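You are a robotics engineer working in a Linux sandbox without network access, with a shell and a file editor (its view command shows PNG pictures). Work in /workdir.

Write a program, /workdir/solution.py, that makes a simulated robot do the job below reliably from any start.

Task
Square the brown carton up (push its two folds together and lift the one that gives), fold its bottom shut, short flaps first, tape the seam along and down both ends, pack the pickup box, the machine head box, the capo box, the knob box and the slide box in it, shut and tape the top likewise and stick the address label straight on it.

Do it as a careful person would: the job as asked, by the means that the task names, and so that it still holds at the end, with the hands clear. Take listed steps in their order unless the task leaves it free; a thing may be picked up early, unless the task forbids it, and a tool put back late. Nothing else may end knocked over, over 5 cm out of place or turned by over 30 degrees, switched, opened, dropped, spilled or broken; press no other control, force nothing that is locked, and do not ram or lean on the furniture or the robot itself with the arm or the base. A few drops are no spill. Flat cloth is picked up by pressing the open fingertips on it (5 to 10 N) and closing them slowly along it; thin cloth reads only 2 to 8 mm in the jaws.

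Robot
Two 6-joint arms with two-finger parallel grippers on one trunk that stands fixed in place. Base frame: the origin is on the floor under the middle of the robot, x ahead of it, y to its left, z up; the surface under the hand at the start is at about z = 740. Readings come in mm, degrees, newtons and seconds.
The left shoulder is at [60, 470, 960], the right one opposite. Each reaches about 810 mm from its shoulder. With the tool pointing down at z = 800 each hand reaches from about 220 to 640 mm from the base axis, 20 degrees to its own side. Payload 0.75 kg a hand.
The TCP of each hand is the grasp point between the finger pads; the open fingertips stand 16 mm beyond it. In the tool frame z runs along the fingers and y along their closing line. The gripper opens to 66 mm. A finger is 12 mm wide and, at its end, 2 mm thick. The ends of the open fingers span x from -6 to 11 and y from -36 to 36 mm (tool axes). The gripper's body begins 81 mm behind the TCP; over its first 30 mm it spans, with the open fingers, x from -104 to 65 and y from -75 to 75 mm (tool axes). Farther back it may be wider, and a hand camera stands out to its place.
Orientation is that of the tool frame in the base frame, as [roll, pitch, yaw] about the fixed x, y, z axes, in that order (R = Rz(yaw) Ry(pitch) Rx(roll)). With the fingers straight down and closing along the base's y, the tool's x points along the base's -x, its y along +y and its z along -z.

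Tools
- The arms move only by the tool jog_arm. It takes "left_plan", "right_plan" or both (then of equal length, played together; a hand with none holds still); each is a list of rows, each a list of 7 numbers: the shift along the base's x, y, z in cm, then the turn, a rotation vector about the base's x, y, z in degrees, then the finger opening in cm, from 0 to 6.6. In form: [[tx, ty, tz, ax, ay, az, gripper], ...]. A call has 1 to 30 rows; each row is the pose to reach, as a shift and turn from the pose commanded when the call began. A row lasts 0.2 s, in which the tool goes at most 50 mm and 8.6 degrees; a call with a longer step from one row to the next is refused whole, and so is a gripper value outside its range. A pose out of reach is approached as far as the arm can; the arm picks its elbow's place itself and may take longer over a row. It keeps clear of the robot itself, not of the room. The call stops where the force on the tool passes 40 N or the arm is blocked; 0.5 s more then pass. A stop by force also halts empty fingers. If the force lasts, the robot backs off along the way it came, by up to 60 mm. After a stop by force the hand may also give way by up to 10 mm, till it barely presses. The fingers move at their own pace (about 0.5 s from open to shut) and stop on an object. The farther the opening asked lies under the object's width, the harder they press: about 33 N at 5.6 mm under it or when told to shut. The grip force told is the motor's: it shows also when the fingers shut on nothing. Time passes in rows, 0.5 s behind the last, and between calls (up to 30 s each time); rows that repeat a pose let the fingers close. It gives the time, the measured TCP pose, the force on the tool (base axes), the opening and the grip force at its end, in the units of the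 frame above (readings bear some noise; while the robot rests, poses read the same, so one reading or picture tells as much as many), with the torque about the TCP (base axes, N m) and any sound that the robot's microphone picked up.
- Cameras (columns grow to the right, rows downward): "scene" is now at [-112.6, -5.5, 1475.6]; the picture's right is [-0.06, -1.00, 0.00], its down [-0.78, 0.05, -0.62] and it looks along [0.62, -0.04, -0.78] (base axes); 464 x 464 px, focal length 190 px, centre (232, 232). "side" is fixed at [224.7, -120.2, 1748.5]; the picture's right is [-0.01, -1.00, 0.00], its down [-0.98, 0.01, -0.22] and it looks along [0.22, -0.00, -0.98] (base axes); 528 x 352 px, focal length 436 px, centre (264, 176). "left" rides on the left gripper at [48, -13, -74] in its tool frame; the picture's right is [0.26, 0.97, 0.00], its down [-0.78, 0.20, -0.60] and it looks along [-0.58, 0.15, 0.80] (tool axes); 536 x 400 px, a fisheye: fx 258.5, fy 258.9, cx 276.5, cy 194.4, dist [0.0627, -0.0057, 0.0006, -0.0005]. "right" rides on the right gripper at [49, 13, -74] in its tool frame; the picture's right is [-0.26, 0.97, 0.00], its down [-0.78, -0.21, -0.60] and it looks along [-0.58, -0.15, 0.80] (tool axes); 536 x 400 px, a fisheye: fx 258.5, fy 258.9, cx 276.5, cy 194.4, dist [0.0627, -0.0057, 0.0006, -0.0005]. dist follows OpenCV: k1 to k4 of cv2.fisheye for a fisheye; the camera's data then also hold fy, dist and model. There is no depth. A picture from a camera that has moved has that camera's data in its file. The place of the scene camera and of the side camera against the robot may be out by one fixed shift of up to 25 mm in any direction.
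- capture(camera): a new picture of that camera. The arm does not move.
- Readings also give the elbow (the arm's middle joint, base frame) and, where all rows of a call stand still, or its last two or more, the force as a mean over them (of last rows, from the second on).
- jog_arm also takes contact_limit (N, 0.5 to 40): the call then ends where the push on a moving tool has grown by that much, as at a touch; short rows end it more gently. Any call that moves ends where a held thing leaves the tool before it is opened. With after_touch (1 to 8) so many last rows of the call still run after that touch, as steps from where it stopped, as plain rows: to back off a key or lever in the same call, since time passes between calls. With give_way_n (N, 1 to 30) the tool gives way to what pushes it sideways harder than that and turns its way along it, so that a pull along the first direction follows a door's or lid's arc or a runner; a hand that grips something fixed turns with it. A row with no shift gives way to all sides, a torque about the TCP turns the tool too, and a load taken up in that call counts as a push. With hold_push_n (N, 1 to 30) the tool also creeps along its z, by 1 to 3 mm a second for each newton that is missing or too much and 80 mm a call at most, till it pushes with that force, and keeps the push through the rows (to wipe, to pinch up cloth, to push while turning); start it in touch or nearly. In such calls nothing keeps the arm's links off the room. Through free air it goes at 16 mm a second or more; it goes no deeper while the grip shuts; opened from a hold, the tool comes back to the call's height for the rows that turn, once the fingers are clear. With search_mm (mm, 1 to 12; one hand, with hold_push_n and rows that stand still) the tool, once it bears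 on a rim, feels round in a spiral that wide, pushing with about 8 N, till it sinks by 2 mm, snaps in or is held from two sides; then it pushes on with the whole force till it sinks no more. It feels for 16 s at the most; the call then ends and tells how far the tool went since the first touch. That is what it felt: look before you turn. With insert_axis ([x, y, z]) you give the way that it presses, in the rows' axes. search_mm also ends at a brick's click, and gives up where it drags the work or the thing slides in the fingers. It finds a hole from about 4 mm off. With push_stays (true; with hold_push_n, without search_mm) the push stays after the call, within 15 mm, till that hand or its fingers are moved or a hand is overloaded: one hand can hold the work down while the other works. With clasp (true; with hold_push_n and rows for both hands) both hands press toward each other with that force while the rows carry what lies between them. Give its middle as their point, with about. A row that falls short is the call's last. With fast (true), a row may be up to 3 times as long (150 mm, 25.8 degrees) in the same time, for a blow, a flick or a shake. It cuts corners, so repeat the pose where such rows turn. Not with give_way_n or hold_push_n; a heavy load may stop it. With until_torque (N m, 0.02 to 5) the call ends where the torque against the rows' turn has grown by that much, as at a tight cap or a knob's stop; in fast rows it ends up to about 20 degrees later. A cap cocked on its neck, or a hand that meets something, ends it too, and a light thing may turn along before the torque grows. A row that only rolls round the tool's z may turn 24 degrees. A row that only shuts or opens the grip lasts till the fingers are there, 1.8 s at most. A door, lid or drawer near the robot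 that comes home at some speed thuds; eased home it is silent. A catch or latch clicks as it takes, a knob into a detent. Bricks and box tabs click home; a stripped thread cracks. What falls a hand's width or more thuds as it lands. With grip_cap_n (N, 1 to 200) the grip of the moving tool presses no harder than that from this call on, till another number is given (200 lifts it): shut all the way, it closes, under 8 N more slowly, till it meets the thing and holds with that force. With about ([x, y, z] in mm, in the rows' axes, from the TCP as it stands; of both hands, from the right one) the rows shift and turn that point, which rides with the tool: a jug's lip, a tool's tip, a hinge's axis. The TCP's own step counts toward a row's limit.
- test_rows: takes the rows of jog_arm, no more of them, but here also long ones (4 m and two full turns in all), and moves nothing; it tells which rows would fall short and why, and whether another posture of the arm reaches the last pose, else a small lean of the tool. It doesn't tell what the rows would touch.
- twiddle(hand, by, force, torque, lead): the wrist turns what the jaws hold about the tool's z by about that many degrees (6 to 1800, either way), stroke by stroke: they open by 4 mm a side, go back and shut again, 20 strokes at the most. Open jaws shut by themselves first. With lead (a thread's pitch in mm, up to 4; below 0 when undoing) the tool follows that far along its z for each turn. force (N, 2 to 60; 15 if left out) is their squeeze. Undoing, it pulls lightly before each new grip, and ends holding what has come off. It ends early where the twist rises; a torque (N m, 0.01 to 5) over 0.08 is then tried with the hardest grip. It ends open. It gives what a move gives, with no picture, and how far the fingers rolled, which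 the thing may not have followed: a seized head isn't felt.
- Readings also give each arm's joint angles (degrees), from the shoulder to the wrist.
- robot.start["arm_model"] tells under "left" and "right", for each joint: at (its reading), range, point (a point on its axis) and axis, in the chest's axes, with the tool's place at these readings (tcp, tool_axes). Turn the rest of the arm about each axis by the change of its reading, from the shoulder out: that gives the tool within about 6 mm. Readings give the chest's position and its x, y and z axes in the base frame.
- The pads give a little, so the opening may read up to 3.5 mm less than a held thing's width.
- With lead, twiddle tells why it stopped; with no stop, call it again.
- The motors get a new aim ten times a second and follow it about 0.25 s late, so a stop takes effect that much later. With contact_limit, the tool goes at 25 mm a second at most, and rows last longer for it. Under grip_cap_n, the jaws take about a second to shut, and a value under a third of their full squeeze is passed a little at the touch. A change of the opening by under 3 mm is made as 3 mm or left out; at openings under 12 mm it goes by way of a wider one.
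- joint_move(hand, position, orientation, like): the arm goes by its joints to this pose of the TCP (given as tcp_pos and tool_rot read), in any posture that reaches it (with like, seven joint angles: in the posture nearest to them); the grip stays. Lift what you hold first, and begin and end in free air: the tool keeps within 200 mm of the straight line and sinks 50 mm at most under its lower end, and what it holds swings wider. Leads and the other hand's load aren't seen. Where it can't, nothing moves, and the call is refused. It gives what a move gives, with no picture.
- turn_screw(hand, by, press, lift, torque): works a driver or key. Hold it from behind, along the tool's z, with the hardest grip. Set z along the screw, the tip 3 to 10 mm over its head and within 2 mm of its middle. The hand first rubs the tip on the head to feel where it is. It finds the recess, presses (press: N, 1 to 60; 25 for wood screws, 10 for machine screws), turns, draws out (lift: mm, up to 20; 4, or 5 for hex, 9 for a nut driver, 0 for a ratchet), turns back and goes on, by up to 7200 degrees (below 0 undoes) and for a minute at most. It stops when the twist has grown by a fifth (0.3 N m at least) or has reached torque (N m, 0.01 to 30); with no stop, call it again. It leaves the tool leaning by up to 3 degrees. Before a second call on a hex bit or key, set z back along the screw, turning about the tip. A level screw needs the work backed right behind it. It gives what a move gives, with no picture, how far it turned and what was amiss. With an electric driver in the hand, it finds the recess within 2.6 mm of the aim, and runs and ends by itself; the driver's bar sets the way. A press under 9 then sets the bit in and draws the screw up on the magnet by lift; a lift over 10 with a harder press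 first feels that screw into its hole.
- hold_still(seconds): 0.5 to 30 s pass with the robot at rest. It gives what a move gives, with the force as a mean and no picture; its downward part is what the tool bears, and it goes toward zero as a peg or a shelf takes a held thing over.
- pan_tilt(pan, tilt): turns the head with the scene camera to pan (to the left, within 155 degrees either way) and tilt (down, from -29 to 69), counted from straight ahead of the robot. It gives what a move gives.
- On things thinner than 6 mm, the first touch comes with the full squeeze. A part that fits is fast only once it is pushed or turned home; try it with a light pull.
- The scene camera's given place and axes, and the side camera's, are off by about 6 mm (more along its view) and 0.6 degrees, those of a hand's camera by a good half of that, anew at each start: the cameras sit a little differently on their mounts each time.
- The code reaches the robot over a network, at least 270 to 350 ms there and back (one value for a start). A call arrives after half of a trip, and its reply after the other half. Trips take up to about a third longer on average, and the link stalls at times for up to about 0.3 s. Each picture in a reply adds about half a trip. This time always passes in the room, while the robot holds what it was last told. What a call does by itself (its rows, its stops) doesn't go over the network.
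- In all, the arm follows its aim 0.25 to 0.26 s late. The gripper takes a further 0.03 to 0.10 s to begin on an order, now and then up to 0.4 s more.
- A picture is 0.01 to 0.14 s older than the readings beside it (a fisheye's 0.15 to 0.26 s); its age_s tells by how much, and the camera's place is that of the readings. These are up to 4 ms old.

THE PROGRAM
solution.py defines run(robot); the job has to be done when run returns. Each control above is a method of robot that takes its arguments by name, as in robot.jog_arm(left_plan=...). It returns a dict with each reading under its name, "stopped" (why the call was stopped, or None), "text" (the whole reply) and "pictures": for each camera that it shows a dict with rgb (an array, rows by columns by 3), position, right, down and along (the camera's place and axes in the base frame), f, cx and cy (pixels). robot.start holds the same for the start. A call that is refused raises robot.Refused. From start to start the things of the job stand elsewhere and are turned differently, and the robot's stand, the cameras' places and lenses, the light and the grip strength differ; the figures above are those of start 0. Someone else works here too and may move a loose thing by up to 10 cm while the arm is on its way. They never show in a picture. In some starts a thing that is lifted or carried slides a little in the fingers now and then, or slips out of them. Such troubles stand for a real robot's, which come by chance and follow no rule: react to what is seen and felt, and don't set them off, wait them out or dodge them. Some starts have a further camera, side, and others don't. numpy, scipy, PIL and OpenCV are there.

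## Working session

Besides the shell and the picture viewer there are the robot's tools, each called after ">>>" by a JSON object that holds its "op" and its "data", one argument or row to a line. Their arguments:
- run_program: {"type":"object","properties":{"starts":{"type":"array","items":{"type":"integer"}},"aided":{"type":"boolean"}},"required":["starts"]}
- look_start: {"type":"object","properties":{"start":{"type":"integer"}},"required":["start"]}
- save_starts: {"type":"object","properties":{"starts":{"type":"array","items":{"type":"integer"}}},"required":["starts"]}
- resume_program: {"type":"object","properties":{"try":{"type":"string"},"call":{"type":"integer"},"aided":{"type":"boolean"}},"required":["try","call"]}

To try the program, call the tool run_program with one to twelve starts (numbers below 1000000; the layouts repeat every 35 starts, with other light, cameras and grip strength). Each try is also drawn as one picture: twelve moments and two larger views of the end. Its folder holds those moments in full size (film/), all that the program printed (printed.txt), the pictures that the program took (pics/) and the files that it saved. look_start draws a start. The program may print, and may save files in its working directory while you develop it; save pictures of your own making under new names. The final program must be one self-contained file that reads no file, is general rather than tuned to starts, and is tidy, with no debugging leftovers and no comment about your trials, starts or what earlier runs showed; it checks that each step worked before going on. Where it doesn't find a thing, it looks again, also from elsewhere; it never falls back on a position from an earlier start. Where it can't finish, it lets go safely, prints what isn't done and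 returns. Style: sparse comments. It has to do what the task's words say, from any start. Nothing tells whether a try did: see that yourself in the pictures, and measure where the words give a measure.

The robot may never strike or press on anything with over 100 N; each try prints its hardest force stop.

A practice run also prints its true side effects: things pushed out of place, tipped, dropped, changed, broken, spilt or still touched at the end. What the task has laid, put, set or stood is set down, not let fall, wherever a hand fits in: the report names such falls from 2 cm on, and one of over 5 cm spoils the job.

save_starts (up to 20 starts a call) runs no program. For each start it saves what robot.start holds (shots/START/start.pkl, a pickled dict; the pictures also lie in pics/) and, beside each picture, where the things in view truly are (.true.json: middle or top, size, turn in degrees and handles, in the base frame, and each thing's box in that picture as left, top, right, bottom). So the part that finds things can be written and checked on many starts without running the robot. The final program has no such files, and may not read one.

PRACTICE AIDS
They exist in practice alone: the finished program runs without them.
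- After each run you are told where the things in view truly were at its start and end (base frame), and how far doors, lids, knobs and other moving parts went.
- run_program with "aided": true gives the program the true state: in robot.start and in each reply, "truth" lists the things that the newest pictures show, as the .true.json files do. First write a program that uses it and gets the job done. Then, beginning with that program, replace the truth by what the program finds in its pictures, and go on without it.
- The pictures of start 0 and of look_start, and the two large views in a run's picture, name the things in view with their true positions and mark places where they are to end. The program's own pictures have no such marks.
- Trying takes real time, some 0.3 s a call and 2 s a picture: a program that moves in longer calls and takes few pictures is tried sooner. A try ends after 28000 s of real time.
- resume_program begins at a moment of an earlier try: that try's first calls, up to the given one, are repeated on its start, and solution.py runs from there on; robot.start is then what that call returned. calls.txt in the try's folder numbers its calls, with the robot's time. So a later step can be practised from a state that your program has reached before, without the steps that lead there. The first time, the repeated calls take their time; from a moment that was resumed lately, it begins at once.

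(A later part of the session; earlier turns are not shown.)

```bash
cd /workdir && cat dev/tidy.py && python3 dev/tidy.py && wc solution.py && sed -n 1,560p solution.py
```

```text
# builds the final program
import re,ast,sys
s=''.join(open('/workdir/dev/'+f).read() for f in 'head.py core.py things.py sight.py eyes.py plans.py job.py main.py'.split())
s=re.sub(r'^ *(log|note|check)\(.*\n','',s,flags=re.M); s=re.sub(r'^ *if DRY:.*\n','',s,flags=re.M)
s=s.replace(' and not DRY','').replace(' or DRY','').replace('4 if DRY else ','')
open('/workdir/solution.py','w').write(s)
t=ast.parse(s); assert not re.search(r'(?<![.\w])(DRY|HELD|log|note|explain|truth)\(|DRY',s)
names=[n.id for n in ast.walk(t) if isinstance(n,ast.Name) and isinstance(n.ctx,ast.Load)]+[n.attr for n in ast.walk(t) if isinstance(n,ast.Attribute) and isinstance(n.ctx,ast.Load)]
print('unused defs',[n.name for n in ast.walk(t) if isinstance(n,(ast.FunctionDef,ast.ClassDef)) and n.name not in names and not n.name.startswith('__')])
print('unused attrs',{n.attr for n in ast.walk(t) if isinstance(n,ast.Attribute) and isinstance(n.ctx,ast.Store)}-set(names))
for f in [t]+[n for n in ast.walk(t) if isinstance(n,ast.FunctionDef)]:
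    L={n.id for n in ast.walk(f) if isinstance(n,ast.Name) and isinstance(n.ctx,ast.Load)}
    S={n.id for n in ast.walk(f) if isinstance(n,ast.Name) and isinstance(n.ctx,ast.Store)}|{n.name for n in ast.walk(f) if isinstance(n,ast.ExceptHandler) and n.name}|{a.arg for a in getattr(getattr(f,'args',None),'args',[])}
    if S-L-{'_','self'}: print('unused in',getattr(f,'name','module'),S-L-{'_','self'})
print(len(s.split('\n')),'lines, longest',max(map(len,s.split('\n'))))
unused defs ['run']
unused attrs set()
2508 lines, longest 138
  2507  15839 125182 solution.py
"""Squares a flat carton up, tapes its bottom, packs five small boxes in it, tapes its top and sticks a label on.

Lengths are in mm and angles in degrees. Things are found by fitting their shapes to outlines in all cameras at once,
and each move is chosen among several plans by how well the arm can follow it clear of the room."""
import re
from contextlib import suppress
from copy import copy
from itertools import islice, product

import cv2
import numpy as np
from scipy import ndimage
from scipy.spatial import cKDTree
from scipy.spatial.transform import Rotation


class Trouble(Exception):
    """A step failed in a way that the program can't mend."""


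class Mishap(Trouble):
    """A move ended early; the step may be tried again."""


class Awkward(Mishap):
    """An arm can't work where a thing now is."""


# ---------------------------------------------------------------- geometry

def V(*a):
    return np.array(a, float)


EX, EY, EZ = np.eye(3)
TABLE = 740.0


def unit(v):
    v = np.asarray(v, float)
    return v / np.linalg.norm(v)


def sind(a):
    return np.sin(np.radians(a))


def cosd(a):
    return np.cos(np.radians(a))


def wrap(a, period=360.0):
    return (a + period / 2) % period - period / 2


def heading(v):
    return np.degrees(np.arctan2(v[1], v[0]))


def Rx(a):
    c, s = cosd(a), sind(a)
    return np.array([[1, 0, 0], [0, c, -s], [0, s, c]])


def Ry(a):
    c, s = cosd(a), sind(a)
    return np.array([[c, 0, s], [0, 1, 0], [-s, 0, c]])


def Rz(a):
    c, s = cosd(a), sind(a)
    return np.array([[c, -s, 0], [s, c, 0], [0, 0, 1]])


def turn(v):
    return cv2.Rodrigues(np.radians(np.asarray(v, float)))[0]


def turn_of(R):
    return Rotation.from_matrix(R).as_rotvec(degrees=True)


def axes(z, x=None, y=None):
    z = unit(z)
    x = unit(np.cross(y, z)) if x is None else unit(x - z * np.dot(x, z))
    return np.stack([x, np.cross(z, x), z], 1)


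class Pose:
    def __init__(self, p=(0, 0, 0), R=np.eye(3)):
        self.p, self.R = np.array(p, float), np.array(R, float)

    def __matmul__(self, other):
        if isinstance(other, Pose):
            return Pose(self.p + self.R @ other.p, self.R @ other.R)
        return np.asarray(other, float) @ self.R.T + self.p

    def __add__(self, shift):
        return Pose(self.p + shift, self.R)

    def __sub__(self, shift):
        return Pose(self.p - shift, self.R)

    @property
    def yaw(self):
        return heading(self.R[:, 0])

    def inv(self):
        return Pose(-self.R.T @ self.p, self.R.T)

    def toward(self, other, t):
        return Pose(self.p + (other.p - self.p) * t, turn(turn_of(other.R @ self.R.T) * t) @ self.R)

    def gap(self, other):
        return np.linalg.norm(other.p - self.p), np.linalg.norm(turn_of(other.R @ self.R.T))

    def turned(self, by, about):
        R = turn(by)
        return Pose(about + R @ (self.p - about), R @ self.R)


def place(x, y, z, yaw):
    return Pose((x, y, z), Rz(yaw))


def pointing(head, lean, roll=0.0):
    """Tool axes: fingers leaning from straight down toward a heading, rolled about themselves."""
    return Rz(head) @ Ry(180 - lean) @ Rz(roll)


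def tip(point, R):
    """The tool pose that has the middle of the fingertips at a point."""
    return Pose(point - R[:, 2] * 16, R)


def finger(point, R, side, opening=66.0):
    """The tool pose that has one fingertip, the one toward a side, at a point."""
    return tip(point - R[:, 1] * np.sign(R[:, 1] @ side) * (opening / 2 + 1), R)


def resting(point, R, opening):
    """The tool pose that has the fingertips' lowest edge level with a point and their foremost edge over it."""
    corners = np.array([[x, y * (opening / 2 + 2), 16] for x in (-6, 6) for y in (-1, 1)]) @ R.T
    ahead, low = unit(R[:, 2] * V(1, 1, 0)), corners[:, 2].min()
    return Pose(point - EZ * low - ahead * (corners[corners[:, 2] < low + 12] @ ahead).max(), R)


# ---------------------------------------------------------------- arms

UPPER, FORE, HAND, CRANK = 305.85, 300.0, 199.8, 11.23
Q_LOW, Q_HIGH = V(-173, -102, 26, -172, -102, -171), V(173, 71, 175, 172, 123, 171)
SAG = V(0, 0.567, 0.245, 2.19, 1.02, 3.0)
STICTION = V(0.19, 0.45, 0.32, 0.15, 0.26, 0.3)
HAND_BALLS = np.array([[0, 0, -160, 42], [0, 0, -120, 42], [0, 50, -96, 34], [0, -50, -96, 34], [-83, 0, -125, 34],
                       [-45, 0, -110, 26], [52, 0, -76, 22], [0, 0, -55, 34], [0, 0, -22, 18], [2, 0, 6, 10]], float)


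def clearance(a, b):
    return (np.linalg.norm(a[:, None, :3] - b[None, :, :3], axis=2) - a[:, None, 3] - b[None, :, 3]).min()


def finger_balls(tool, opening):
    points = [(0, side * (opening / 2 + out), z) for side in (1, -1) for out, z in ((2, 10), (7, -8), (10, -28), (15, -52))]
    return np.column_stack([tool @ np.array(points), [5, 9, 13, 17] * 2])


def dense(poses, step=25.0, swing=6.0):
    out = poses[:1]
    for a, b in zip(poses, poses[1:]):
        count = max(1, int(np.ceil(max(np.divide(a.gap(b), (step, swing))))))
        out += [a.toward(b, (i + 1) / count) for i in range(count)]
    return out


def dots(points):
    """Points as balls without size."""
    return np.column_stack([points, np.zeros(len(points))])


def gauge(blocks):
    """For blocks given as (pose, size): a function that tells how far each of some balls is from the nearest."""
    p, R, half = (np.array(a) for a in zip(*((pose.p, pose.R, np.divide(size, 2)) for pose, size in blocks)))

    def gaps(balls):
        d = np.abs((balls[None, :, :3] - p[:, None]) @ R) - half[:, None]
        return (np.linalg.norm(np.maximum(d, 0), axis=2) + np.minimum(d.max(2), 0)).min(0) - balls[:, 3]
    return gaps


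class Room(dict):
    """What the arms must keep off: named blocks, and points that fill all else that stands on the table."""

    def __init__(self):
        super().__init__(table=(Pose((500, 0, TABLE - 100)), (1400, 3000, 200)),
                         stand=(Pose((-130, 0, 730)), (600, 1400, 200)), mast=(Pose((-130, 0, 1200)), (120, 120, 800)))
        self.clutter = cKDTree(np.zeros((1, 3)))

    def gauge(self, ignore=()):
        gaps = gauge([block for name, block in self.items() if not name.startswith(ignore)])
        return lambda balls: np.minimum(gaps(balls), self.clutter.query(balls[:, :3], distance_upper_bound=100)[0] - balls[:, 3])


class Arm:
    def __init__(self, name, start):
        self.name = name
        self.side = 1.0 if name == "left" else -1.0
        self.shoulder = V(60, 470 * self.side, 960)
        self.offset, self.shift = np.zeros(6), np.zeros(3)
        self.way, self.trim = np.zeros(6), np.zeros(6)
        self.astray = False
        self.bear()
        self.read(start)
        self.grip = 0.0 if start[name + '_grip_force'] > 5 else min(self.width, 66.0)
        self.q = self.q_now
        self.sent = self.fk(self.q + self.lead(self.q, self.way))

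    def read(self, reply):
        self.q_now = np.array(reply[self.name + "_joint angles"], float)[[0, 1, 3, 4, 5, 6]]
        self.raw = Pose(reply[self.name + "_tcp_pos"],
                        Rotation.from_euler("xyz", reply[self.name + "_tool_rot"], degrees=True).as_matrix())
        self.force = np.array(reply[self.name + "_contact_force"], float)
        self.moment = np.array(reply[self.name + "_moment"], float)
        self.width = reply[self.name + "_gripper_width"]

    def bear(self, load=0.0, cargo=np.zeros((0, 4))):
        """What the hand carries: its mass in kg, and its shape as balls in the tool's frame."""
        self.load, self.cargo = load, cargo

    @property
    def now(self):
        return self.true(self.q_now) @ self.fk(self.q_now).inv() @ self.raw

    @property
    def aim(self):
        return self.true(self.q)

    def true(self, q):
        return self.fk(q + self.offset) + self.shift

    def chain(self, q):
        s = -self.side
        A = Rz(s * q[0])
        elbow = self.shoulder + A @ Ry(q[1] + CRANK) @ EZ * UPPER
        B = A @ Ry(q[1] + q[2] - 90)
        wrist = elbow + B[:, 0] * FORE
        C = B @ Rx(s * q[3])
        D = C @ Ry(q[4]) @ Rx(s * q[5])
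        spin = np.array([s * EZ, A[:, 1], A[:, 1], s * B[:, 0], C[:, 1], s * D[:, 0]])
        return Pose(wrist + D[:, 0] * HAND, D @ Ry(90)), elbow, wrist, spin

    def fk(self, q):
        return self.chain(q)[0]

    def balls(self, q):
        """The arm as balls: rows of x, y, z, radius."""
        tool, elbow, wrist, _ = self.chain(q + self.offset)
        t, hand = np.arange(1, 7)[:, None] / 6, np.vstack([HAND_BALLS, self.cargo])
        points = np.vstack([self.shoulder + (elbow - self.shoulder) * t, elbow + (wrist - elbow) * t,
                            tool @ hand[:, :3]])
        return np.column_stack([points + self.shift, np.r_[[48] * 6, [40] * 6, hand[:, 3]]])

    def elbow_room(self, balls):
        """How far the hand keeps off the arm's own foot and upper arm."""
        out = np.linalg.norm(balls[10:, :2] - self.shoulder[:2], axis=1) + np.maximum(balls[10:, 2] - 1020, 0) / 2
        return min((out - balls[10:, 3]).min() - 108, clearance(balls[12:], balls[:4]) + 20)

    def postures(self, pose):
        raw = pose - self.shift
        s = -self.side
        d = raw.p - raw.R[:, 2] * HAND - self.shoulder
        r, D = np.hypot(d[0], d[1]), np.linalg.norm(d)
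        if D > UPPER + FORE - 1 or r < 60:
            return []
        a = np.degrees(np.arctan2(r, d[2]) - np.arccos((UPPER ** 2 + D * D - FORE ** 2) / (2 * UPPER * D)))
        f = np.degrees(np.arctan2(UPPER * cosd(a) - d[2], r - UPPER * sind(a)))
        M = (Rz(heading(d)) @ Ry(f)).T @ raw.R @ Ry(-90)
        found = []
        for k in (1, -1):
            q = V(s * heading(d), a - CRANK, f + 90 - a + CRANK,
                  s * np.degrees(np.arctan2(k * M[1, 0], -k * M[2, 0])),
                  k * np.degrees(np.arccos(np.clip(M[0, 0], -1, 1))),
                  s * np.degrees(np.arctan2(k * M[0, 1], k * M[0, 2]))) - self.offset
            if np.all(q >= Q_LOW) and np.all(q <= Q_HIGH):
                found.append(q)
        return found

    def ik(self, pose, near):
        return min(self.postures(pose), key=lambda q: np.abs(q - near).max(), default=None)

    def lead(self, q, way):
        """What to add to the joint angles so that the soft, sticky joints come to rest at q."""
        tool, elbow, wrist, spin = self.chain(q)
        pivots = np.array([self.shoulder, self.shoulder, elbow, wrist, wrist, wrist])
        lever = lambda p: np.cross(spin, p - pivots)[:, 2] / 1000
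        moment = (1 + self.load) * lever(tool.p) + 3.65 * lever(wrist) - 0.038 * np.cross(spin, tool.R[:, 0])[:, 2]
        moment[1] += 1.56 * lever(elbow)[1]
        sag = -moment * SAG
        return self.trim - sag + way * (STICTION + 0.56 * np.abs(sag))

    def follow(self, poses, start=None):
        """Joint angles along poses, or None where the arm can't follow them in one posture."""
        q, path = self.q if start is None else start, []
        for pose in poses:
            nxt = self.ik(pose, q)
            if nxt is None or np.abs(nxt - q).max() > 45:
                return None
            path.append(nxt)
            q = nxt
        return path


class Rig:
    def __init__(self, robot):
        self.robot = robot
        self.left, self.right = Arm("left", robot.start), Arm("right", robot.start)
        self.arms = (self.left, self.right)
        self.reply = robot.start
        self.room, self.sounds = Room(), []
        self.dice = np.random.default_rng(0)

    def other(self, arm):
        return self.right if arm is self.left else self.left

    def take(self, reply):
        self.reply = reply
        self.sounds += [line for line in reply["text"].split("\n") if "heard" in line]
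        for arm in self.arms:
            arm.read(reply)
        return reply

    def resync(self, arm):
        """After a stop, what the motors are told is known only roughly."""
        arm.q, arm.astray = arm.q_now, True
        arm.sent = arm.fk(arm.q + arm.lead(arm.q, arm.way))

    def by_joints(self, arm, q):
        """A short move in joint space, which also makes the command known again after a stop."""
        arm.trim, way = np.zeros(6), np.clip(arm.way + (q - arm.q) / 0.15, -1, 1)
        pose = arm.fk(q + arm.lead(q, way))
        try:
            self.take(self.robot.joint_move(
                hand=arm.name, position=pose.p.tolist(), like=np.insert(q, 2, 0).tolist(),
                orientation=Rotation.from_matrix(pose.R).as_euler("xyz", degrees=True).tolist()))
        except self.robot.Refused:
            return False
        arm.q, arm.way, arm.sent, arm.astray = q, way, pose, False
        return True

    def play(self, tracks, **options):
        """Run joint tracks {arm: [(q, grip)]} of one length. Tells why they stopped, if they did."""
        last, steps = {arm: (arm.q, arm.way, arm.sent, arm.grip) for arm in tracks}, []
        for goals in zip(*tracks.values()):
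            step = {}
            for arm, (q, grip) in zip(tracks, goals):
                way = np.clip(last[arm][1] + (q - last[arm][0]) / 0.15, -1, 1)
                step[arm] = (q, way, arm.fk(q + arm.lead(q, way)), grip)
            parts = int(max(max(np.divide(last[arm][2].gap(step[arm][2]), (48, 8.3))) for arm in tracks)) + 1
            steps += [{arm: (q, way, last[arm][2].toward(pose, (i + 1) / parts), grip)
                       for arm, (q, way, pose, grip) in step.items()} for i in range(parts)]
            last = step
        for first in range(0, len(steps), 30):
            batch = steps[first:first + 30]
            plans = {arm.name + "_plan": [[*((pose.p - arm.sent.p) / 10).tolist(),
                                           *turn_of(pose.R @ arm.sent.R.T).tolist(), float(grip) / 10]
                                          for _, _, pose, grip in (step[arm] for step in batch)] for arm in tracks}
            reply = self.take(self.robot.jog_arm(**plans, **options))
            stop = reply["stopped"]
            for arm in tracks:
                arm.q, arm.way, arm.sent, arm.grip = batch[-1][arm]
                if arm.name + " hand out of reach" in reply["text"]:
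                    # One row that falls a little short does no harm.
                    arm.astray = True
                    if not re.search(arm.name + r" hand out of reach.*: row \d+ \(.*short by \d\.", reply["text"]):
                        stop = stop or "out of reach"
            if stop:
                for arm in self.arms if "force" in stop or "blocked" in stop else tracks:
                    self.resync(arm)
                row = re.search(r"row (\d+).*left the tool", stop)
                if row and not any(arm.load for arm in tracks):
                    rest = steps[first + int(row.group(1)):] or steps[-1:]
                    return self.play({arm: [(step[arm][0], step[arm][3]) for step in rest] for arm in tracks}, **options)
                return stop
        return None

    def move(self, ways, step=25.0, swing=6.0, **options):
        """Straight moves through way points: {arm: [pose or (pose, grip)]}, the lists of one length."""
        ways = {arm: way if isinstance(way, list) else [way] for arm, way in ways.items()}
        at = {arm: (arm.aim, arm.grip) for arm in ways}
        poses, grips = {arm: [] for arm in ways}, {arm: [] for arm in ways}
        for k in range(len(next(iter(ways.values())))):
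            goal = {arm: way[k] if isinstance(way[k], tuple) else (way[k], at[arm][1]) for arm, way in ways.items()}
            count = max(1, *(int(np.ceil(max(np.divide(at[arm][0].gap(goal[arm][0]), (step, swing))) - 1e-6))
                             for arm in ways))
            for arm in ways:
                poses[arm] += [at[arm][0].toward(goal[arm][0], (i + 1) / count) for i in range(count)]
                grips[arm] += [goal[arm][1]] * count
            at = goal
        tracks = {}
        for arm in ways:
            path = arm.follow(poses[arm])
            if path is None:
                raise Mishap(f"the {arm.name} arm can't reach {np.round(poses[arm][-1].p)}")
            tracks[arm] = list(zip(path, grips[arm]))
        stop = self.play(tracks, **options)
        if stop:
            raise Mishap(stop)

    def rate(self, arm, poses, ignore=(), beside=None, lenient=False):
        """The best way for an arm along poses: (cost, joint path). The cost is infinite where there is none."""
        poses, gap, best = dense(poses), self.room.gauge(ignore), (np.inf, None)
        for first in arm.postures(poses[0]):
            path = arm.follow(poses, first)
            if path is None:
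                continue
            Q = np.array(path)
            shapes = [arm.balls(q) for q in path[::2] + path[-1:]]
            balls = np.vstack(shapes)
            free = min(gap(balls).min(), np.inf if beside is None else clearance(balls, beside) + 10,
                       *map(arm.elbow_room, shapes))
            slack = min((Q - Q_LOW).min(), (Q_HIGH - Q).min())
            jerk = np.abs(np.diff(Q, axis=0)).max(initial=0)
            if free > (-12 if lenient else -4) and slack > (1.5 if lenient else 4) and jerk < (32 if lenient else 25):
                cost = (max(0, 20 - free, 26 - 3 * free) + max(0, 15 - slack, 51 - 10 * slack) + max(0, jerk - 10)
                        + max(0, 20 - np.abs(Q[:, 4]).min()) / 2 + np.abs(first - arm.q).max() / 60)
                best = min(best, (cost, path), key=lambda b: b[0])
        return best

    def route(self, arm, goal, ignore=()):
        """Joint way points to a posture, clear of the room and the other arm."""
        gap, other = self.room.gauge(ignore), self.other(arm)
        beside = np.vstack([other.balls(other.q), finger_balls(other.aim, other.width)])

        def free(q):
            balls = arm.balls(q)
            return min(gap(balls).min(), clearance(np.vstack([balls, finger_balls(arm.true(q), arm.width)]), beside),
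                       arm.elbow_room(balls))

        def legs(a, b):
            # The rolls can't be steered while the wrist is nearly straight.
            if a[4] * b[4] > 0 and (abs(a[3] - b[3]) < 6 or min(abs(a[4]), abs(b[4])) > 18):
                return [[b]]
            bent = lambda q, like: np.r_[q[:4], np.copysign(max(q[4] * np.sign(like[4]), 22), like[4]), q[5]]
            return [[bent(a, like), bent(b, like), b] for like in (a, b)]

        ends = [(q, free(q)) for q in (arm.q, goal)]

        def passable(a, b):
            for t in np.linspace(0, 1, int(np.abs((b - a) * V(1, 1, 1, 0.5, 0.5, 0.3)).max() / 2.5) + 2)[1:]:
                q = a + (b - a) * t
                need = min(20, *(room - 3 + np.abs(q - end).max() / 2 for end, room in ends))
                if np.any(q < np.minimum(Q_LOW, arm.q)) or np.any(q > np.maximum(Q_HIGH, arm.q)) or free(q) < need:
                    return False
            return True

        def through(stops):
            way = [arm.q]
            for stop in stops:
                leg = next((leg for leg in legs(way[-1], stop) if all(map(passable, way[-1:] + leg, leg))), None)
                if leg is None:
                    return None
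                way += leg
            return way[1:]

        raised = lambda q, by: q - V(0, by, 0, 0, 0, 0)
        tries = [[goal]] + [[raised(arm.q, a), raised(goal, b), goal]
                            for a, b in ((12, 12), (0, 25), (25, 0), (25, 25), (40, 40))]
        for k in range(300):
            if k >= len(tries):
                jolt = lambda: self.dice.normal(0, 1, 6) * V(20, 15, 20, 25, 30, 30)
                tries.append([raised(arm.q, 25) + jolt(), raised(goal, 25) + jolt(), goal])
            way = through(tries[k])
            if way:
                return way
        raise Mishap(f"the {arm.name} arm finds no free way")

    def pass_through(self, arm, way, grip, **options):
        """Go by joint way points. Tells why the arm stopped, if it did."""
        track, at, arm.trim = [], arm.q, np.zeros(6)
        for q in way:
            if q[4] * at[4] < 0:
                stop, track = track and self.play({arm: track}, **options), []
                if stop:
                    return stop
                if self.by_joints(arm, q):
                    at = q
            probe = [arm.fk(at + (q - at) * t) for t in np.linspace(0, 1, 13)]
            steps = np.array([a.gap(b) for a, b in zip(probe, probe[1:])]).max(0) * 12
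            count = int(np.ceil(max(steps[0] / 32, steps[1] / 6.5, np.abs(q - at).max() / 9) - 1e-3))
            track += [(at + (q - at) * (i + 1) / count, grip) for i in range(count)]
            at = q
        return self.play({arm: track or [(at, grip)]}, **options) if track or grip != arm.grip else None

    def travel(self, arm, goal, grip=None, ignore=(), **options):
        grip = arm.grip if grip is None else grip
        for _ in range(3):
            stop = self.pass_through(arm, self.route(arm, goal, ignore), grip, **options)
            if np.abs(arm.q_now - goal).max() < 12 and not stop:
                if arm.astray or arm.now.gap(arm.aim)[0] > 10:
                    self.by_joints(arm, goal)
                return
            if stop and "left the tool" in stop:
                raise Mishap(stop)
            if np.abs(arm.q_now - arm.q).max() > 12:
                self.resync(arm)
        raise Mishap(f"the {arm.name} arm doesn't get where it is sent")

    def choose(self, arm, plans, ignore=(), beside=None, lenient=False):
        """The best of some plans, each a list of legs of poses: (cost, plan, joint path)."""
        best = (np.inf, None, None)
        for k, plan in enumerate(plans):
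            cost, path = self.rate(arm, sum(plan, []), ignore, beside, lenient)
            if cost + 0.1 * k < best[0]:
                best = (cost + 0.1 * k, plan, path)
            if best[0] < 2.5 + 0.1 * k:
                break
        return best

    def begin(self, arm, plans, grip=None, ignore=(), beside=None, **options):
        """Go to the start of the best of some plans, and give that plan."""
        other = self.other(arm)
        beside = other.balls(other.q) if beside is None else beside
        _, plan, path = self.choose(arm, plans, ignore, beside, lenient=True)
        if plan is None:
            raise Awkward(f"the {arm.name} arm can't work at {np.round(plans[0][-1][-1].p)}")
        self.travel(arm, path[0], grip, **options)
        return plan

    def settle(self, *arms, within=1.5, tries=3):
        """Take out what is left between the aim and the reading. For free air only."""
        for _ in range(tries):
            off = [arm for arm in arms if arm.now.gap(arm.aim)[0] > within or arm.now.gap(arm.aim)[1] > 1.0]
            if not off:
                return
            for arm in off:
                miss = arm.q - arm.q_now
                miss[np.abs(miss) < 0.07] = 0
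                arm.trim = np.clip(arm.trim + 0.8 * miss, -4, 4)
                arm.way = np.where(miss == 0, arm.way, np.sign(miss))
            self.play({arm: [(arm.q, arm.grip)] for arm in off})

    def fingers(self, arm, grip, **options):
        arm.grip = grip
        self.take(self.robot.jog_arm(**{arm.name + "_plan": [[0, 0, 0, 0, 0, 0, grip / 10]]}, **options))
        return arm.width


# ---------------------------------------------------------------- the things

LONG, WIDE, HIGH, FLAP, CARD = 122.0, 82.0, 101.0, 81.0, 3.3
INNER = V(120, 80)
BOXES = {"pickup box": V(88, 52, 38), "machine head box": V(96, 52, 32), "capo box": V(78, 42, 26),
         "knob box": V(56, 40, 28), "slide box": V(72, 32, 32)}
LABEL, FEEDER = V(114, 76, 0), V(118, 120, 75)
ROLL, ROLLER, HANDLE, TAIL = V(34.5, 8, 0), V(141, -50, 0), V(-52, -18.4, 0), V(-126, -18.4, 0)
# The gun rests on its side; after a fall, it may stand on either edge or lie on its other side.
GUN_RESTS = (Pose(), Pose(EZ * 20, Ry(-20.5) @ Rx(-90)), Pose(EZ * 16, Ry(-6) @ Rx(90)), Pose(EZ * -4, Rx(180)))
# Where both hands can work on the standing carton, and the heights of its rim when it is bottom up and upright.
WORK, BOTTOM_UP, UPRIGHT = place(378, -182, TABLE, -52), HIGH + FLAP, HIGH + CARD / 2
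INWARD = (EX, -EX, EY, -EY)
```

>>> {"op": "run_program", "data": {
  "starts": [100,101,102,103,104,105,106,107,108,109,110,111]
}}

```text
start 100: the program ran to its end; ended at 628 s after 322 calls; force stops 1, the hardest at 43 N; side effects: none; picture: runs/110_start100/film.png
truly, at the start (base frame, mm): brown carton middle [372.0, -224.0, 742.0], turned -88.0 degrees; pickup box middle [305.0, 80.0, 759.0], turned -86.0 degrees; brown carton inside top [328.0, -225.0, 823.0], turned -88.0 degrees; machine head box middle [314.0, 172.0, 756.0], turned -175.0 degrees; capo box middle [300.0, -32.0, 753.0], turned 129.0 degrees; knob box middle [492.0, 216.0, 754.0], turned 65.0 degrees; slide box middle [548.0, -181.0, 756.0], turned -85.0 degrees; address label middle [446.0, 59.0, 815.0], turned -113.0 degrees; label feeder middle [470.0, 49.0, 777.0], turned -113.0 degrees; brown carton left wall middle [371.0, -184.0, 748.0], turned to 2.0 degrees (shut 90.0, open 0.0); brown carton left top flap middle [458.0, -180.0, 748.0], turned to 0.0 degrees (shut 90.0, open 0.0); brown carton front top flap middle [464.0, -220.0, 742.0], turned to 0.0 degrees (shut 90.0, open 0.0); brown carton back wall middle [378.0, -384.0, 751.0], turned to 178.0 degrees (shut 90.0, open 0.0); brown carton left bottom flap middle [284.0, -187.0, 748.0], turned to 0.0 degrees (shut 90.0, open 0.0); brown carton front bottom flap middle [281.0, -227.0, 742.0], turned to 0.0 degrees (shut 90.0, open 0.0); brown carton back top flap middle [470.0, -380.0, 751.0], turned to 0.0 degrees (shut 90.0, open 0.0)
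truly, at the end (base frame, mm): brown carton middle [438.0, -156.0, 783.0], turned -134.0 degrees; pickup box middle [330.0, 263.0, 759.0], turned 179.0 degrees; machine head box middle [313.0, 172.0, 756.0], turned -174.0 degrees; capo box middle [404.0, 202.0, 753.0], turned 90.0 degrees; knob box middle [492.0, 216.0, 754.0], turned 65.0 degrees; slide box middle [329.0, 342.0, 756.0], turned -180.0 degrees; address label middle [446.0, 59.0, 815.0], turned -113.0 degrees; brown carton left bottom flap middle [420.0, -67.0, 886.0], turned to 41.9 degrees (shut 90.0, open 0.0); brown carton back bottom flap middle [323.0, -153.0, 932.0], turned to -1.0 degrees (shut 90.0, open 0.0); brown carton left wall middle [493.0, -102.0, 896.0], turned to 81.4 degrees (shut 90.0, open 0.0); label feeder middle [470.0, 49.0, 777.0], turned -113.0 degrees; brown carton front bottom flap middle [372.0, -93.0, 783.0], turned to -4.8 degrees (shut 90.0, open 0.0); brown carton back wall middle [390.0, -215.0, 928.0], turned to 98.6 degrees (shut 90.0, open 0.0); brown carton back top flap middle [456.0, -277.0, 925.0], turned to 0.0 degrees (shut 90.0, open 0.0); brown carton left top flap middle [557.0, -162.0, 893.0], turned to 0.0 degrees (shut 90.0, open 0.0); brown carton right top flap middle [398.0, -328.0, 812.0], turned to -0.0 degrees (shut 90.0, open 0.0)
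truly, parts that move: brown carton left wall turns from 90 (shut) to 0 (open) degrees: 2 at the start, 2 to 90.4 on the way, 81.4 at the end; brown carton left top flap turns from 90 (shut) to 0 (open) degrees: 0 at the start, 0 to 0 on the way, 0 at the end; brown carton front top flap turns from 90 (shut) to 0 (open) degrees: 0 at the start, 0 to 0.4 on the way, 0.4 at the end; brown carton back wall turns from 90 (shut) to 0 (open) degrees: 178 at the start, 89.6 to 178 on the way, 98.6 at the end; brown carton left bottom flap turns from 90 (shut) to 0 (open) degrees: 0 at the start, 0 to 79 on the way, 41.9 at the end; brown carton front bottom flap turns from 90 (shut) to 0 (open) degrees: 0 at the start, -4.8 to 0.2 on the way, -4.8 at the end; brown carton back top flap turns from 90 (shut) to 0 (open) degrees: 0 at the start, 0 to 0 on the way, 0 at the end; brown carton back bottom flap turns from 90 (shut) to 0 (open) degrees: 0 at the start, -4.6 to 0.9 on the way, -1 at the end
trying again: stopped in row 2 (right hand): the force on the tool passed its limit at 43 N (the readings are from after the stop); the commanded pose is now the measured one
trying again: the carton isn't to be seen
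trying again: the carton isn't to be seen
trying again: the carton isn't to be seen
trying again: the carton isn't to be seen
trying again: the carton isn't to be seen
trying again: the carton isn't to be seen
trying again: the carton isn't to be seen
trying again: the carton isn't to be seen
Stopped: the carton doesn't square up. Not done: square the carton up, stand it bottom up, fold the bottom shut, tape the bottom, turn it on its side, stand it upright, spread the flaps, pack the boxes, fold the top shut, tape the top, stick the label on.

start 101: the program ran to its end; ended at 2201 s after 1171 calls; force stops 0; side effects: none; picture: runs/110_start101/film.png
truly, at the start (base frame, mm): pickup box middle [314.0, 103.0, 759.0], turned -41.0 degrees; brown carton inside top [477.0, -313.0, 823.0], turned -102.0 degrees; machine head box middle [438.0, -15.0, 756.0], turned 100.0 degrees; capo box middle [336.0, -45.0, 753.0], turned -26.0 degrees; knob box middle [347.0, -156.0, 754.0], turned -135.0 degrees; slide box middle [643.0, -151.0, 756.0], turned -94.0 degrees; address label middle [578.0, -27.0, 815.0], turned -71.0 degrees; brown carton back bottom flap middle [398.0, -460.0, 751.0], turned to 0.0 degrees (shut 90.0, open 0.0); brown carton front bottom flap middle [431.0, -304.0, 742.0], turned to 0.0 degrees (shut 90.0, open 0.0); brown carton left bottom flap middle [443.0, -265.0, 748.0], turned to 0.0 degrees (shut 90.0, open 0.0); brown carton right bottom flap middle [394.0, -500.0, 745.0], turned to -0.0 degrees (shut 90.0, open 0.0); brown carton back wall middle [488.0, -479.0, 751.0], turned to 178.0 degrees (shut 90.0, open 0.0); brown carton left wall middle [529.0, -283.0, 748.0], turned to 2.0 degrees (shut 90.0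, open 0.0); label feeder middle [602.0, -18.0, 777.0], turned -71.0 degrees; brown carton back top flap middle [577.0, -498.0, 751.0], turned to 0.0 degrees (shut 90.0, open 0.0); brown carton front top flap middle [610.0, -341.0, 742.0], turned to 0.0 degrees (shut 90.0, open 0.0)
truly, at the end (base frame, mm): brown carton middle [455.0, -167.0, 792.0], turned -54.0 degrees; address label middle [357.0, -245.0, 846.0], turned -143.0 degrees; brown carton right top flap middle [438.0, -284.0, 839.0], turned to 89.9 degrees (shut 90.0, open 0.0); brown carton back top flap middle [360.0, -245.0, 843.0], turned to 90.2 degrees (shut 90.0, open 0.0); brown carton right wall middle [463.0, -316.0, 792.0], turned to 87.6 degrees (shut 90.0, open 0.0); brown carton back wall middle [327.0, -269.0, 792.0], turned to 92.4 degrees (shut 90.0, open 0.0); brown carton left top flap middle [344.0, -151.0, 839.0], turned to 89.9 degrees (shut 90.0, open 0.0); brown carton left wall middle [319.0, -119.0, 792.0], turned to 87.6 degrees (shut 90.0, open 0.0); brown carton front top flap middle [422.0, -191.0, 843.0], turned to 90.1 degrees (shut 90.0, open 0.0); red tape gun middle [423.0, -691.0, 769.0], turned 7.0 degrees; label feeder middle [602.0, -18.0, 777.0], turned -71.0 degrees
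truly, parts that move: brown carton back bottom flap turns from 90 (shut) to 0 (open) degrees: 0 at the start, -2.8 to 90.3 on the way, 90 at the end; brown carton front bottom flap turns from 90 (shut) to 0 (open) degrees: 0 at the start, -3.3 to 90.4 on the way, 90 at the end; brown carton left bottom flap turns from 90 (shut) to 0 (open) degrees: 0 at the start, 0 to 94.9 on the way, 89.7 at the end; brown carton right bottom flap turns from 90 (shut) to 0 (open) degrees: -0 at the start, -0.1 to 92.7 on the way, 89.7 at the end; brown carton back wall turns from 90 (shut) to 0 (open) degrees: 178 at the start, 89 to 178 on the way, 92.4 at the end; brown carton left wall turns from 90 (shut) to 0 (open) degrees: 2 at the start, 2 to 91 on the way, 87.6 at the end; brown carton back top flap turns from 90 (shut) to 0 (open) degrees: 0 at the start, -44.9 to 90.5 on the way, 90.2 at the end; brown carton front top flap turns from 90 (shut) to 0 (open) degrees: 0 at the start, -31.3 to 90.3 on the way, 90.1 at the end
trying again: the left arm can't reach [ 456. -128.  748.]
trying again: a long flap isn't down
The carton is packed, taped and labelled.

start 102: the program ran to its end; ended at 2179 s after 1176 calls; force stops 0; side effects: none; picture: runs/110_start102/film.png
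truly, at the start (base frame, mm): pickup box middle [394.0, 148.0, 759.0], turned 89.0 degrees; brown carton inside top [440.0, -144.0, 823.0], turned -98.0 degrees; machine head box middle [418.0, 266.0, 756.0], turned 164.0 degrees; capo box middle [289.0, 74.0, 753.0], turned 115.0 degrees; knob box middle [419.0, 43.0, 754.0], turned -63.0 degrees; slide box middle [592.0, 52.0, 756.0], turned -91.0 degrees; address label middle [520.0, 170.0, 815.0], turned -90.0 degrees; brown carton front bottom flap middle [394.0, -137.0, 742.0], turned to 0.0 degrees (shut 90.0, open 0.0); brown carton left bottom flap middle [404.0, -98.0, 748.0], turned to 0.0 degrees (shut 90.0, open 0.0); label feeder middle [546.0, 170.0, 777.0], turned -90.0 degrees; brown carton back bottom flap middle [371.0, -296.0, 751.0], turned to 0.0 degrees (shut 90.0, open 0.0); brown carton left wall middle [490.0, -111.0, 748.0], turned to 2.0 degrees (shut 90.0, open 0.0); brown carton back wall middle [461.0, -309.0, 751.0], turned to 178.0 degrees (shut 90.0, open 0.0); brown carton left top flap middle [577.0, -124.0, 748.0], turned to 0.0 degrees (shut 90.0, open 0.0); brown carton front top flap middle [575.0, -164.0, 742.0], turned to 0.0 degrees (shut 90.0, open 0.0); brown carton back top flap middle [552.0, -322.0, 751.0], turned to 0.0 degrees (shut 90.0, open 0.0)
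truly, at the end (base frame, mm): brown carton middle [434.0, -132.0, 792.0], turned -53.0 degrees; address label middle [338.0, -210.0, 845.0], turned -142.0 degrees; label feeder middle [545.0, 170.0, 777.0], turned -90.0 degrees; brown carton right top flap middle [418.0, -249.0, 839.0], turned to 90.0 degrees (shut 90.0, open 0.0); brown carton left top flap middle [323.0, -118.0, 839.0], turned to 90.0 degrees (shut 90.0, open 0.0); brown carton back top flap middle [339.0, -211.0, 843.0], turned to 90.3 degrees (shut 90.0, open 0.0); brown carton left wall middle [297.0, -86.0, 792.0], turned to 87.6 degrees (shut 90.0, open 0.0); brown carton right wall middle [444.0, -281.0, 792.0], turned to 87.6 degrees (shut 90.0, open 0.0); red tape gun middle [509.0, -577.0, 769.0], turned -6.0 degrees; brown carton front top flap middle [401.0, -156.0, 843.0], turned to 90.1 degrees (shut 90.0, open 0.0); brown carton back wall middle [307.0, -235.0, 792.0], turned to 92.4 degrees (shut 90.0, open 0.0)
truly, parts that move: brown carton front bottom flap turns from 90 (shut) to 0 (open) degrees: 0 at the start, -3.7 to 90.3 on the way, 90 at the end; brown carton left bottom flap turns from 90 (shut) to 0 (open) degrees: 0 at the start, 0 to 94.1 on the way, 89.7 at the end; brown carton back bottom flap turns from 90 (shut) to 0 (open) degrees: 0 at the start, -3.4 to 90.3 on the way, 90 at the end; brown carton left wall turns from 90 (shut) to 0 (open) degrees: 2 at the start, 2 to 91.4 on the way, 87.6 at the end; brown carton back wall turns from 90 (shut) to 0 (open) degrees: 178 at the start, 88.6 to 178 on the way, 92.4 at the end; brown carton left top flap turns from 90 (shut) to 0 (open) degrees: 0 at the start, 0 to 93.5 on the way, 90 at the end; brown carton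 front top flap turns from 90 (shut) to 0 (open) degrees: 0 at the start, -36.1 to 90.3 on the way, 90.1 at the end; brown carton back top flap turns from 90 (shut) to 0 (open) degrees: 0 at the start, -35.2 to 90.3 on the way, 90.3 at the end
trying again: the left arm can't reach [318. 363. 809.]
trying again: stopped in row 5 (right hand): the held thing left the tool; the commanded pose is now the measured one
trying again: the capo box has slipped out
trying again: stopped in row 30 (right hand): the held thing left the tool; the commanded pose is now the measured one
The carton is packed, taped and labelled.

start 103: the program ran to its end; ended at 2952 s after 1542 calls; force stops 5, the hardest at 65 N; side effects: none; picture: runs/110_start103/film.png
truly, at the start (base frame, mm): brown carton middle [462.0, -90.0, 742.0], turned -89.0 degrees; pickup box middle [345.0, 211.0, 759.0], turned 19.0 degrees; brown carton inside top [418.0, -91.0, 823.0], turned -89.0 degrees; machine head box middle [479.0, 215.0, 756.0], turned 9.0 degrees; capo box middle [389.0, 91.0, 753.0], turned -53.0 degrees; knob box middle [513.0, 127.0, 754.0], turned -131.0 degrees; slide box middle [600.0, 93.0, 756.0], turned -94.0 degrees; address label middle [627.0, 212.0, 815.0], turned -79.0 degrees; brown carton left bottom flap middle [374.0, -52.0, 748.0], turned to 0.0 degrees (shut 90.0, open 0.0); brown carton front bottom flap middle [371.0, -93.0, 742.0], turned to 0.0 degrees (shut 90.0, open 0.0); brown carton left wall middle [461.0, -50.0, 748.0], turned to 2.0 degrees (shut 90.0, open 0.0); brown carton back bottom flap middle [375.0, -252.0, 751.0], turned to 0.0 degrees (shut 90.0, open 0.0); brown carton back wall middle [467.0, -250.0, 751.0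], turned to 178.0 degrees (shut 90.0, open 0.0); brown carton left top flap middle [549.0, -48.0, 748.0], turned to 0.0 degrees (shut 90.0, open 0.0); brown carton front top flap middle [554.0, -88.0, 742.0], turned to 0.0 degrees (shut 90.0, open 0.0); brown carton back top flap middle [558.0, -248.0, 751.0], turned to 0.0 degrees (shut 90.0, open 0.0)
truly, at the end (base frame, mm): brown carton middle [443.0, -119.0, 792.0], turned -53.0 degrees; address label middle [348.0, -196.0, 845.0], turned -143.0 degrees; brown carton left top flap middle [332.0, -105.0, 839.0], turned to 89.9 degrees (shut 90.0, open 0.0); red tape gun middle [467.0, -446.0, 769.0], turned 17.0 degrees; brown carton right top flap middle [427.0, -236.0, 839.0], turned to 89.9 degrees (shut 90.0, open 0.0); brown carton left wall middle [307.0, -73.0, 792.0], turned to 87.6 degrees (shut 90.0, open 0.0); brown carton back top flap middle [349.0, -198.0, 843.0], turned to 90.2 degrees (shut 90.0, open 0.0); brown carton front top flap middle [411.0, -143.0, 843.0], turned to 90.1 degrees (shut 90.0, open 0.0); brown carton right wall middle [453.0, -268.0, 792.0], turned to 87.6 degrees (shut 90.0, open 0.0); brown carton back wall middle [316.0, -222.0, 792.0], turned to 92.4 degrees (shut 90.0, open 0.0); label feeder middle [652.0, 217.0, 777.0], turned -79.0 degrees
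truly, parts that move: brown carton left bottom flap turns from 90 (shut) to 0 (open) degrees: 0 at the start, 0 to 95.9 on the way, 89.7 at the end; brown carton front bottom flap turns from 90 (shut) to 0 (open) degrees: 0 at the start, -3.8 to 90.4 on the way, 90 at the end; brown carton left wall turns from 90 (shut) to 0 (open) degrees: 2 at the start, 2 to 91.7 on the way, 87.6 at the end; brown carton back bottom flap turns from 90 (shut) to 0 (open) degrees: 0 at the start, -5.2 to 90.3 on the way, 90 at the end; brown carton back wall turns from 90 (shut) to 0 (open) degrees: 178 at the start, 88.3 to 178 on the way, 92.4 at the end; brown carton left top flap turns from 90 (shut) to 0 (open) degrees: 0 at the start, 0 to 93.5 on the way, 89.9 at the end; brown carton front top flap turns from 90 (shut) to 0 (open) degrees: 0 at the start, -32.7 to 90.3 on the way, 90.1 at the end; brown carton back top flap turns from 90 (shut) to 0 (open) degrees: 0 at the start, -45.6 to 90.3 on the way, 90.2 at the end
trying again: the right arm doesn't get where it is sent
trying again: stopped in row 11 (right hand): the force on the tool passed its limit at 40 N (the readings are from after the stop); the commanded pose is now the measured one
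trying again: stopped in row 11 (right hand): the force on the tool passed its limit at 40 N (the readings are from after the stop); the commanded pose is now the measured one
The carton is packed, taped and labelled.

start 104: the program ran to its end; ended at 2043 s after 1053 calls; force stops 0; side effects: none; picture: runs/110_start104/film.png
truly, at the start (base frame, mm): brown carton middle [360.0, -180.0, 742.0], turned -90.0 degrees; pickup box middle [421.0, 4.0, 759.0], turned 180.0 degrees; brown carton inside top [315.0, -180.0, 823.0], turned -90.0 degrees; machine head box middle [542.0, 6.0, 756.0], turned 168.0 degrees; capo box middle [365.0, 104.0, 753.0], turned -110.0 degrees; knob box middle [364.0, 224.0, 754.0], turned -41.0 degrees; slide box middle [536.0, -112.0, 756.0], turned -180.0 degrees; address label middle [470.0, 120.0, 815.0], turned -90.0 degrees; brown carton left wall middle [360.0, -140.0, 748.0], turned to 2.0 degrees (shut 90.0, open 0.0); brown carton left top flap middle [447.0, -140.0, 748.0], turned to 0.0 degrees (shut 90.0, open 0.0); brown carton front top flap middle [451.0, -180.0, 742.0], turned to 0.0 degrees (shut 90.0, open 0.0); brown carton left bottom flap middle [273.0, -140.0, 748.0], turned to 0.0 degrees (shut 90.0, open 0.0); brown carton front bottom flap middle [269.0, -180.0, 742.0], turned to 0.0 degrees (shut 90.0, open 0.0); brown carton back wall middle [360.0, -340.0, 751.0], turned to 178.0 degrees (shut 90.0, open 0.0); brown carton back top flap middle [451.0, -340.0, 751.0], turned to 0.0 degrees (shut 90.0, open 0.0); brown carton back bottom flap middle [269.0, -340.0, 751.0], turned to 0.0 degrees (shut 90.0, open 0.0)
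truly, at the end (base frame, mm): brown carton middle [444.0, -125.0, 792.0], turned -52.0 degrees; address label middle [351.0, -204.0, 845.0], turned -141.0 degrees; label feeder middle [496.0, 120.0, 777.0], turned -90.0 degrees; red tape gun middle [386.0, -591.0, 769.0], turned 26.0 degrees; brown carton left top flap middle [333.0, -113.0, 839.0], turned to 90.0 degrees (shut 90.0, open 0.0); brown carton right top flap middle [430.0, -243.0, 839.0], turned to 90.0 degrees (shut 90.0, open 0.0); brown carton left wall middle [306.0, -82.0, 792.0], turned to 87.6 degrees (shut 90.0, open 0.0); brown carton back top flap middle [351.0, -206.0, 843.0], turned to 90.2 degrees (shut 90.0, open 0.0); brown carton right wall middle [456.0, -274.0, 792.0], turned to 87.6 degrees (shut 90.0, open 0.0); brown carton front top flap middle [412.0, -150.0, 843.0], turned to 90.1 degrees (shut 90.0, open 0.0); brown carton back wall middle [319.0, -231.0, 792.0], turned to 92.4 degrees (shut 90.0, open 0.0)
truly, parts that move: brown carton left wall turns from 90 (shut) to 0 (open) degrees: 2 at the start, 2 to 92.8 on the way, 87.6 at the end; brown carton left top flap turns from 90 (shut) to 0 (open) degrees: 0 at the start, 0 to 93.4 on the way, 90 at the end; brown carton front top flap turns from 90 (shut) to 0 (open) degrees: 0 at the start, -39.2 to 90.3 on the way, 90.1 at the end; brown carton left bottom flap turns from 90 (shut) to 0 (open) degrees: 0 at the start, 0 to 97.6 on the way, 89.7 at the end; brown carton front bottom flap turns from 90 (shut) to 0 (open) degrees: 0 at the start, -3.2 to 90.5 on the way, 90 at the end; brown carton back wall turns from 90 (shut) to 0 (open) degrees: 178 at the start, 87.3 to 178 on the way, 92.4 at the end; brown carton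 back top flap turns from 90 (shut) to 0 (open) degrees: 0 at the start, -46.7 to 90.4 on the way, 90.2 at the end; brown carton back bottom flap turns from 90 (shut) to 0 (open) degrees: 0 at the start, -1.7 to 90.3 on the way, 90 at the end
The carton is packed, taped and labelled.

start 105: the program ran to its end; ended at 1205 s after 630 calls; force stops 0; side effects: none; picture: runs/110_start105/film.png
truly, at the start (base frame, mm): brown carton middle [449.0, -266.0, 742.0], turned -75.0 degrees; pickup box middle [291.0, 147.0, 759.0], turned 78.0 degrees; brown carton inside top [406.0, -277.0, 823.0], turned -75.0 degrees; machine head box middle [401.0, 160.0, 756.0], turned -11.0 degrees; capo box middle [385.0, 18.0, 753.0], turned -90.0 degrees; knob box middle [373.0, -95.0, 754.0], turned 180.0 degrees; slide box middle [606.0, -84.0, 756.0], turned -89.0 degrees; address label middle [538.0, 56.0, 815.0], turned -60.0 degrees; brown carton front bottom flap middle [361.0, -289.0, 742.0], turned to 0.0 degrees (shut 90.0, open 0.0); brown carton left bottom flap middle [354.0, -249.0, 748.0], turned to 0.0 degrees (shut 90.0, open 0.0); brown carton left wall middle [439.0, -227.0, 748.0], turned to 2.0 degrees (shut 90.0, open 0.0); brown carton back bottom flap middle [401.0, -443.0, 751.0], turned to 0.0 degrees (shut 90.0, open 0.0); brown carton back wall middle [489.0, -420.0, 751.0], turned to 178.0 degrees (shut 90.0, open 0.0); brown carton front top flap middle [537.0, -243.0, 742.0], turned to 0.0 degrees (shut 90.0, open 0.0); label feeder middle [560.0, 69.0, 777.0], turned -60.0 degrees; brown carton left top flap middle [523.0, -205.0, 748.0], turned to 0.0 degrees (shut 90.0, open 0.0)
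truly, at the end (base frame, mm): brown carton middle [312.0, -219.0, 871.0], turned -54.0 degrees; pickup box middle [291.0, 147.0, 759.0], turned 78.0 degrees; brown carton inside top [378.0, -171.0, 916.0], turned -54.0 degrees; machine head box middle [374.0, 224.0, 756.0], turned 150.0 degrees; capo box middle [327.0, 313.0, 753.0], turned -120.0 degrees; knob box middle [463.0, 224.0, 754.0], turned 180.0 degrees; slide box middle [269.0, 251.0, 756.0], turned -180.0 degrees; address label middle [538.0, 56.0, 815.0], turned -60.0 degrees; brown carton left bottom flap middle [332.0, -107.0, 920.0], turned to 88.2 degrees (shut 90.0, open 0.0); brown carton right bottom flap middle [427.0, -238.0, 920.0], turned to 88.2 degrees (shut 90.0, open 0.0); brown carton left wall middle [309.0, -73.0, 871.0], turned to 88.7 degrees (shut 90.0, open 0.0); brown carton front bottom flap middle [338.0, -200.0, 947.0], turned to 52.4 degrees (shut 90.0, open 0.0); brown carton right wall middle [450.0, -272.0, 871.0], turned to 88.7 degrees (shut 90.0, open 0.0); brown carton back bottom flap middle [421.0, -145.0, 947.0], turned to 52.4 degrees (shut 90.0, open 0.0); brown carton back wall middle [447.0, -126.0, 871.0], turned to 91.3 degrees (shut 90.0, open 0.0); brown carton left top flap middle [309.0, -73.0, 784.0], turned to 0.0 degrees (shut 90.0, open 0.0)
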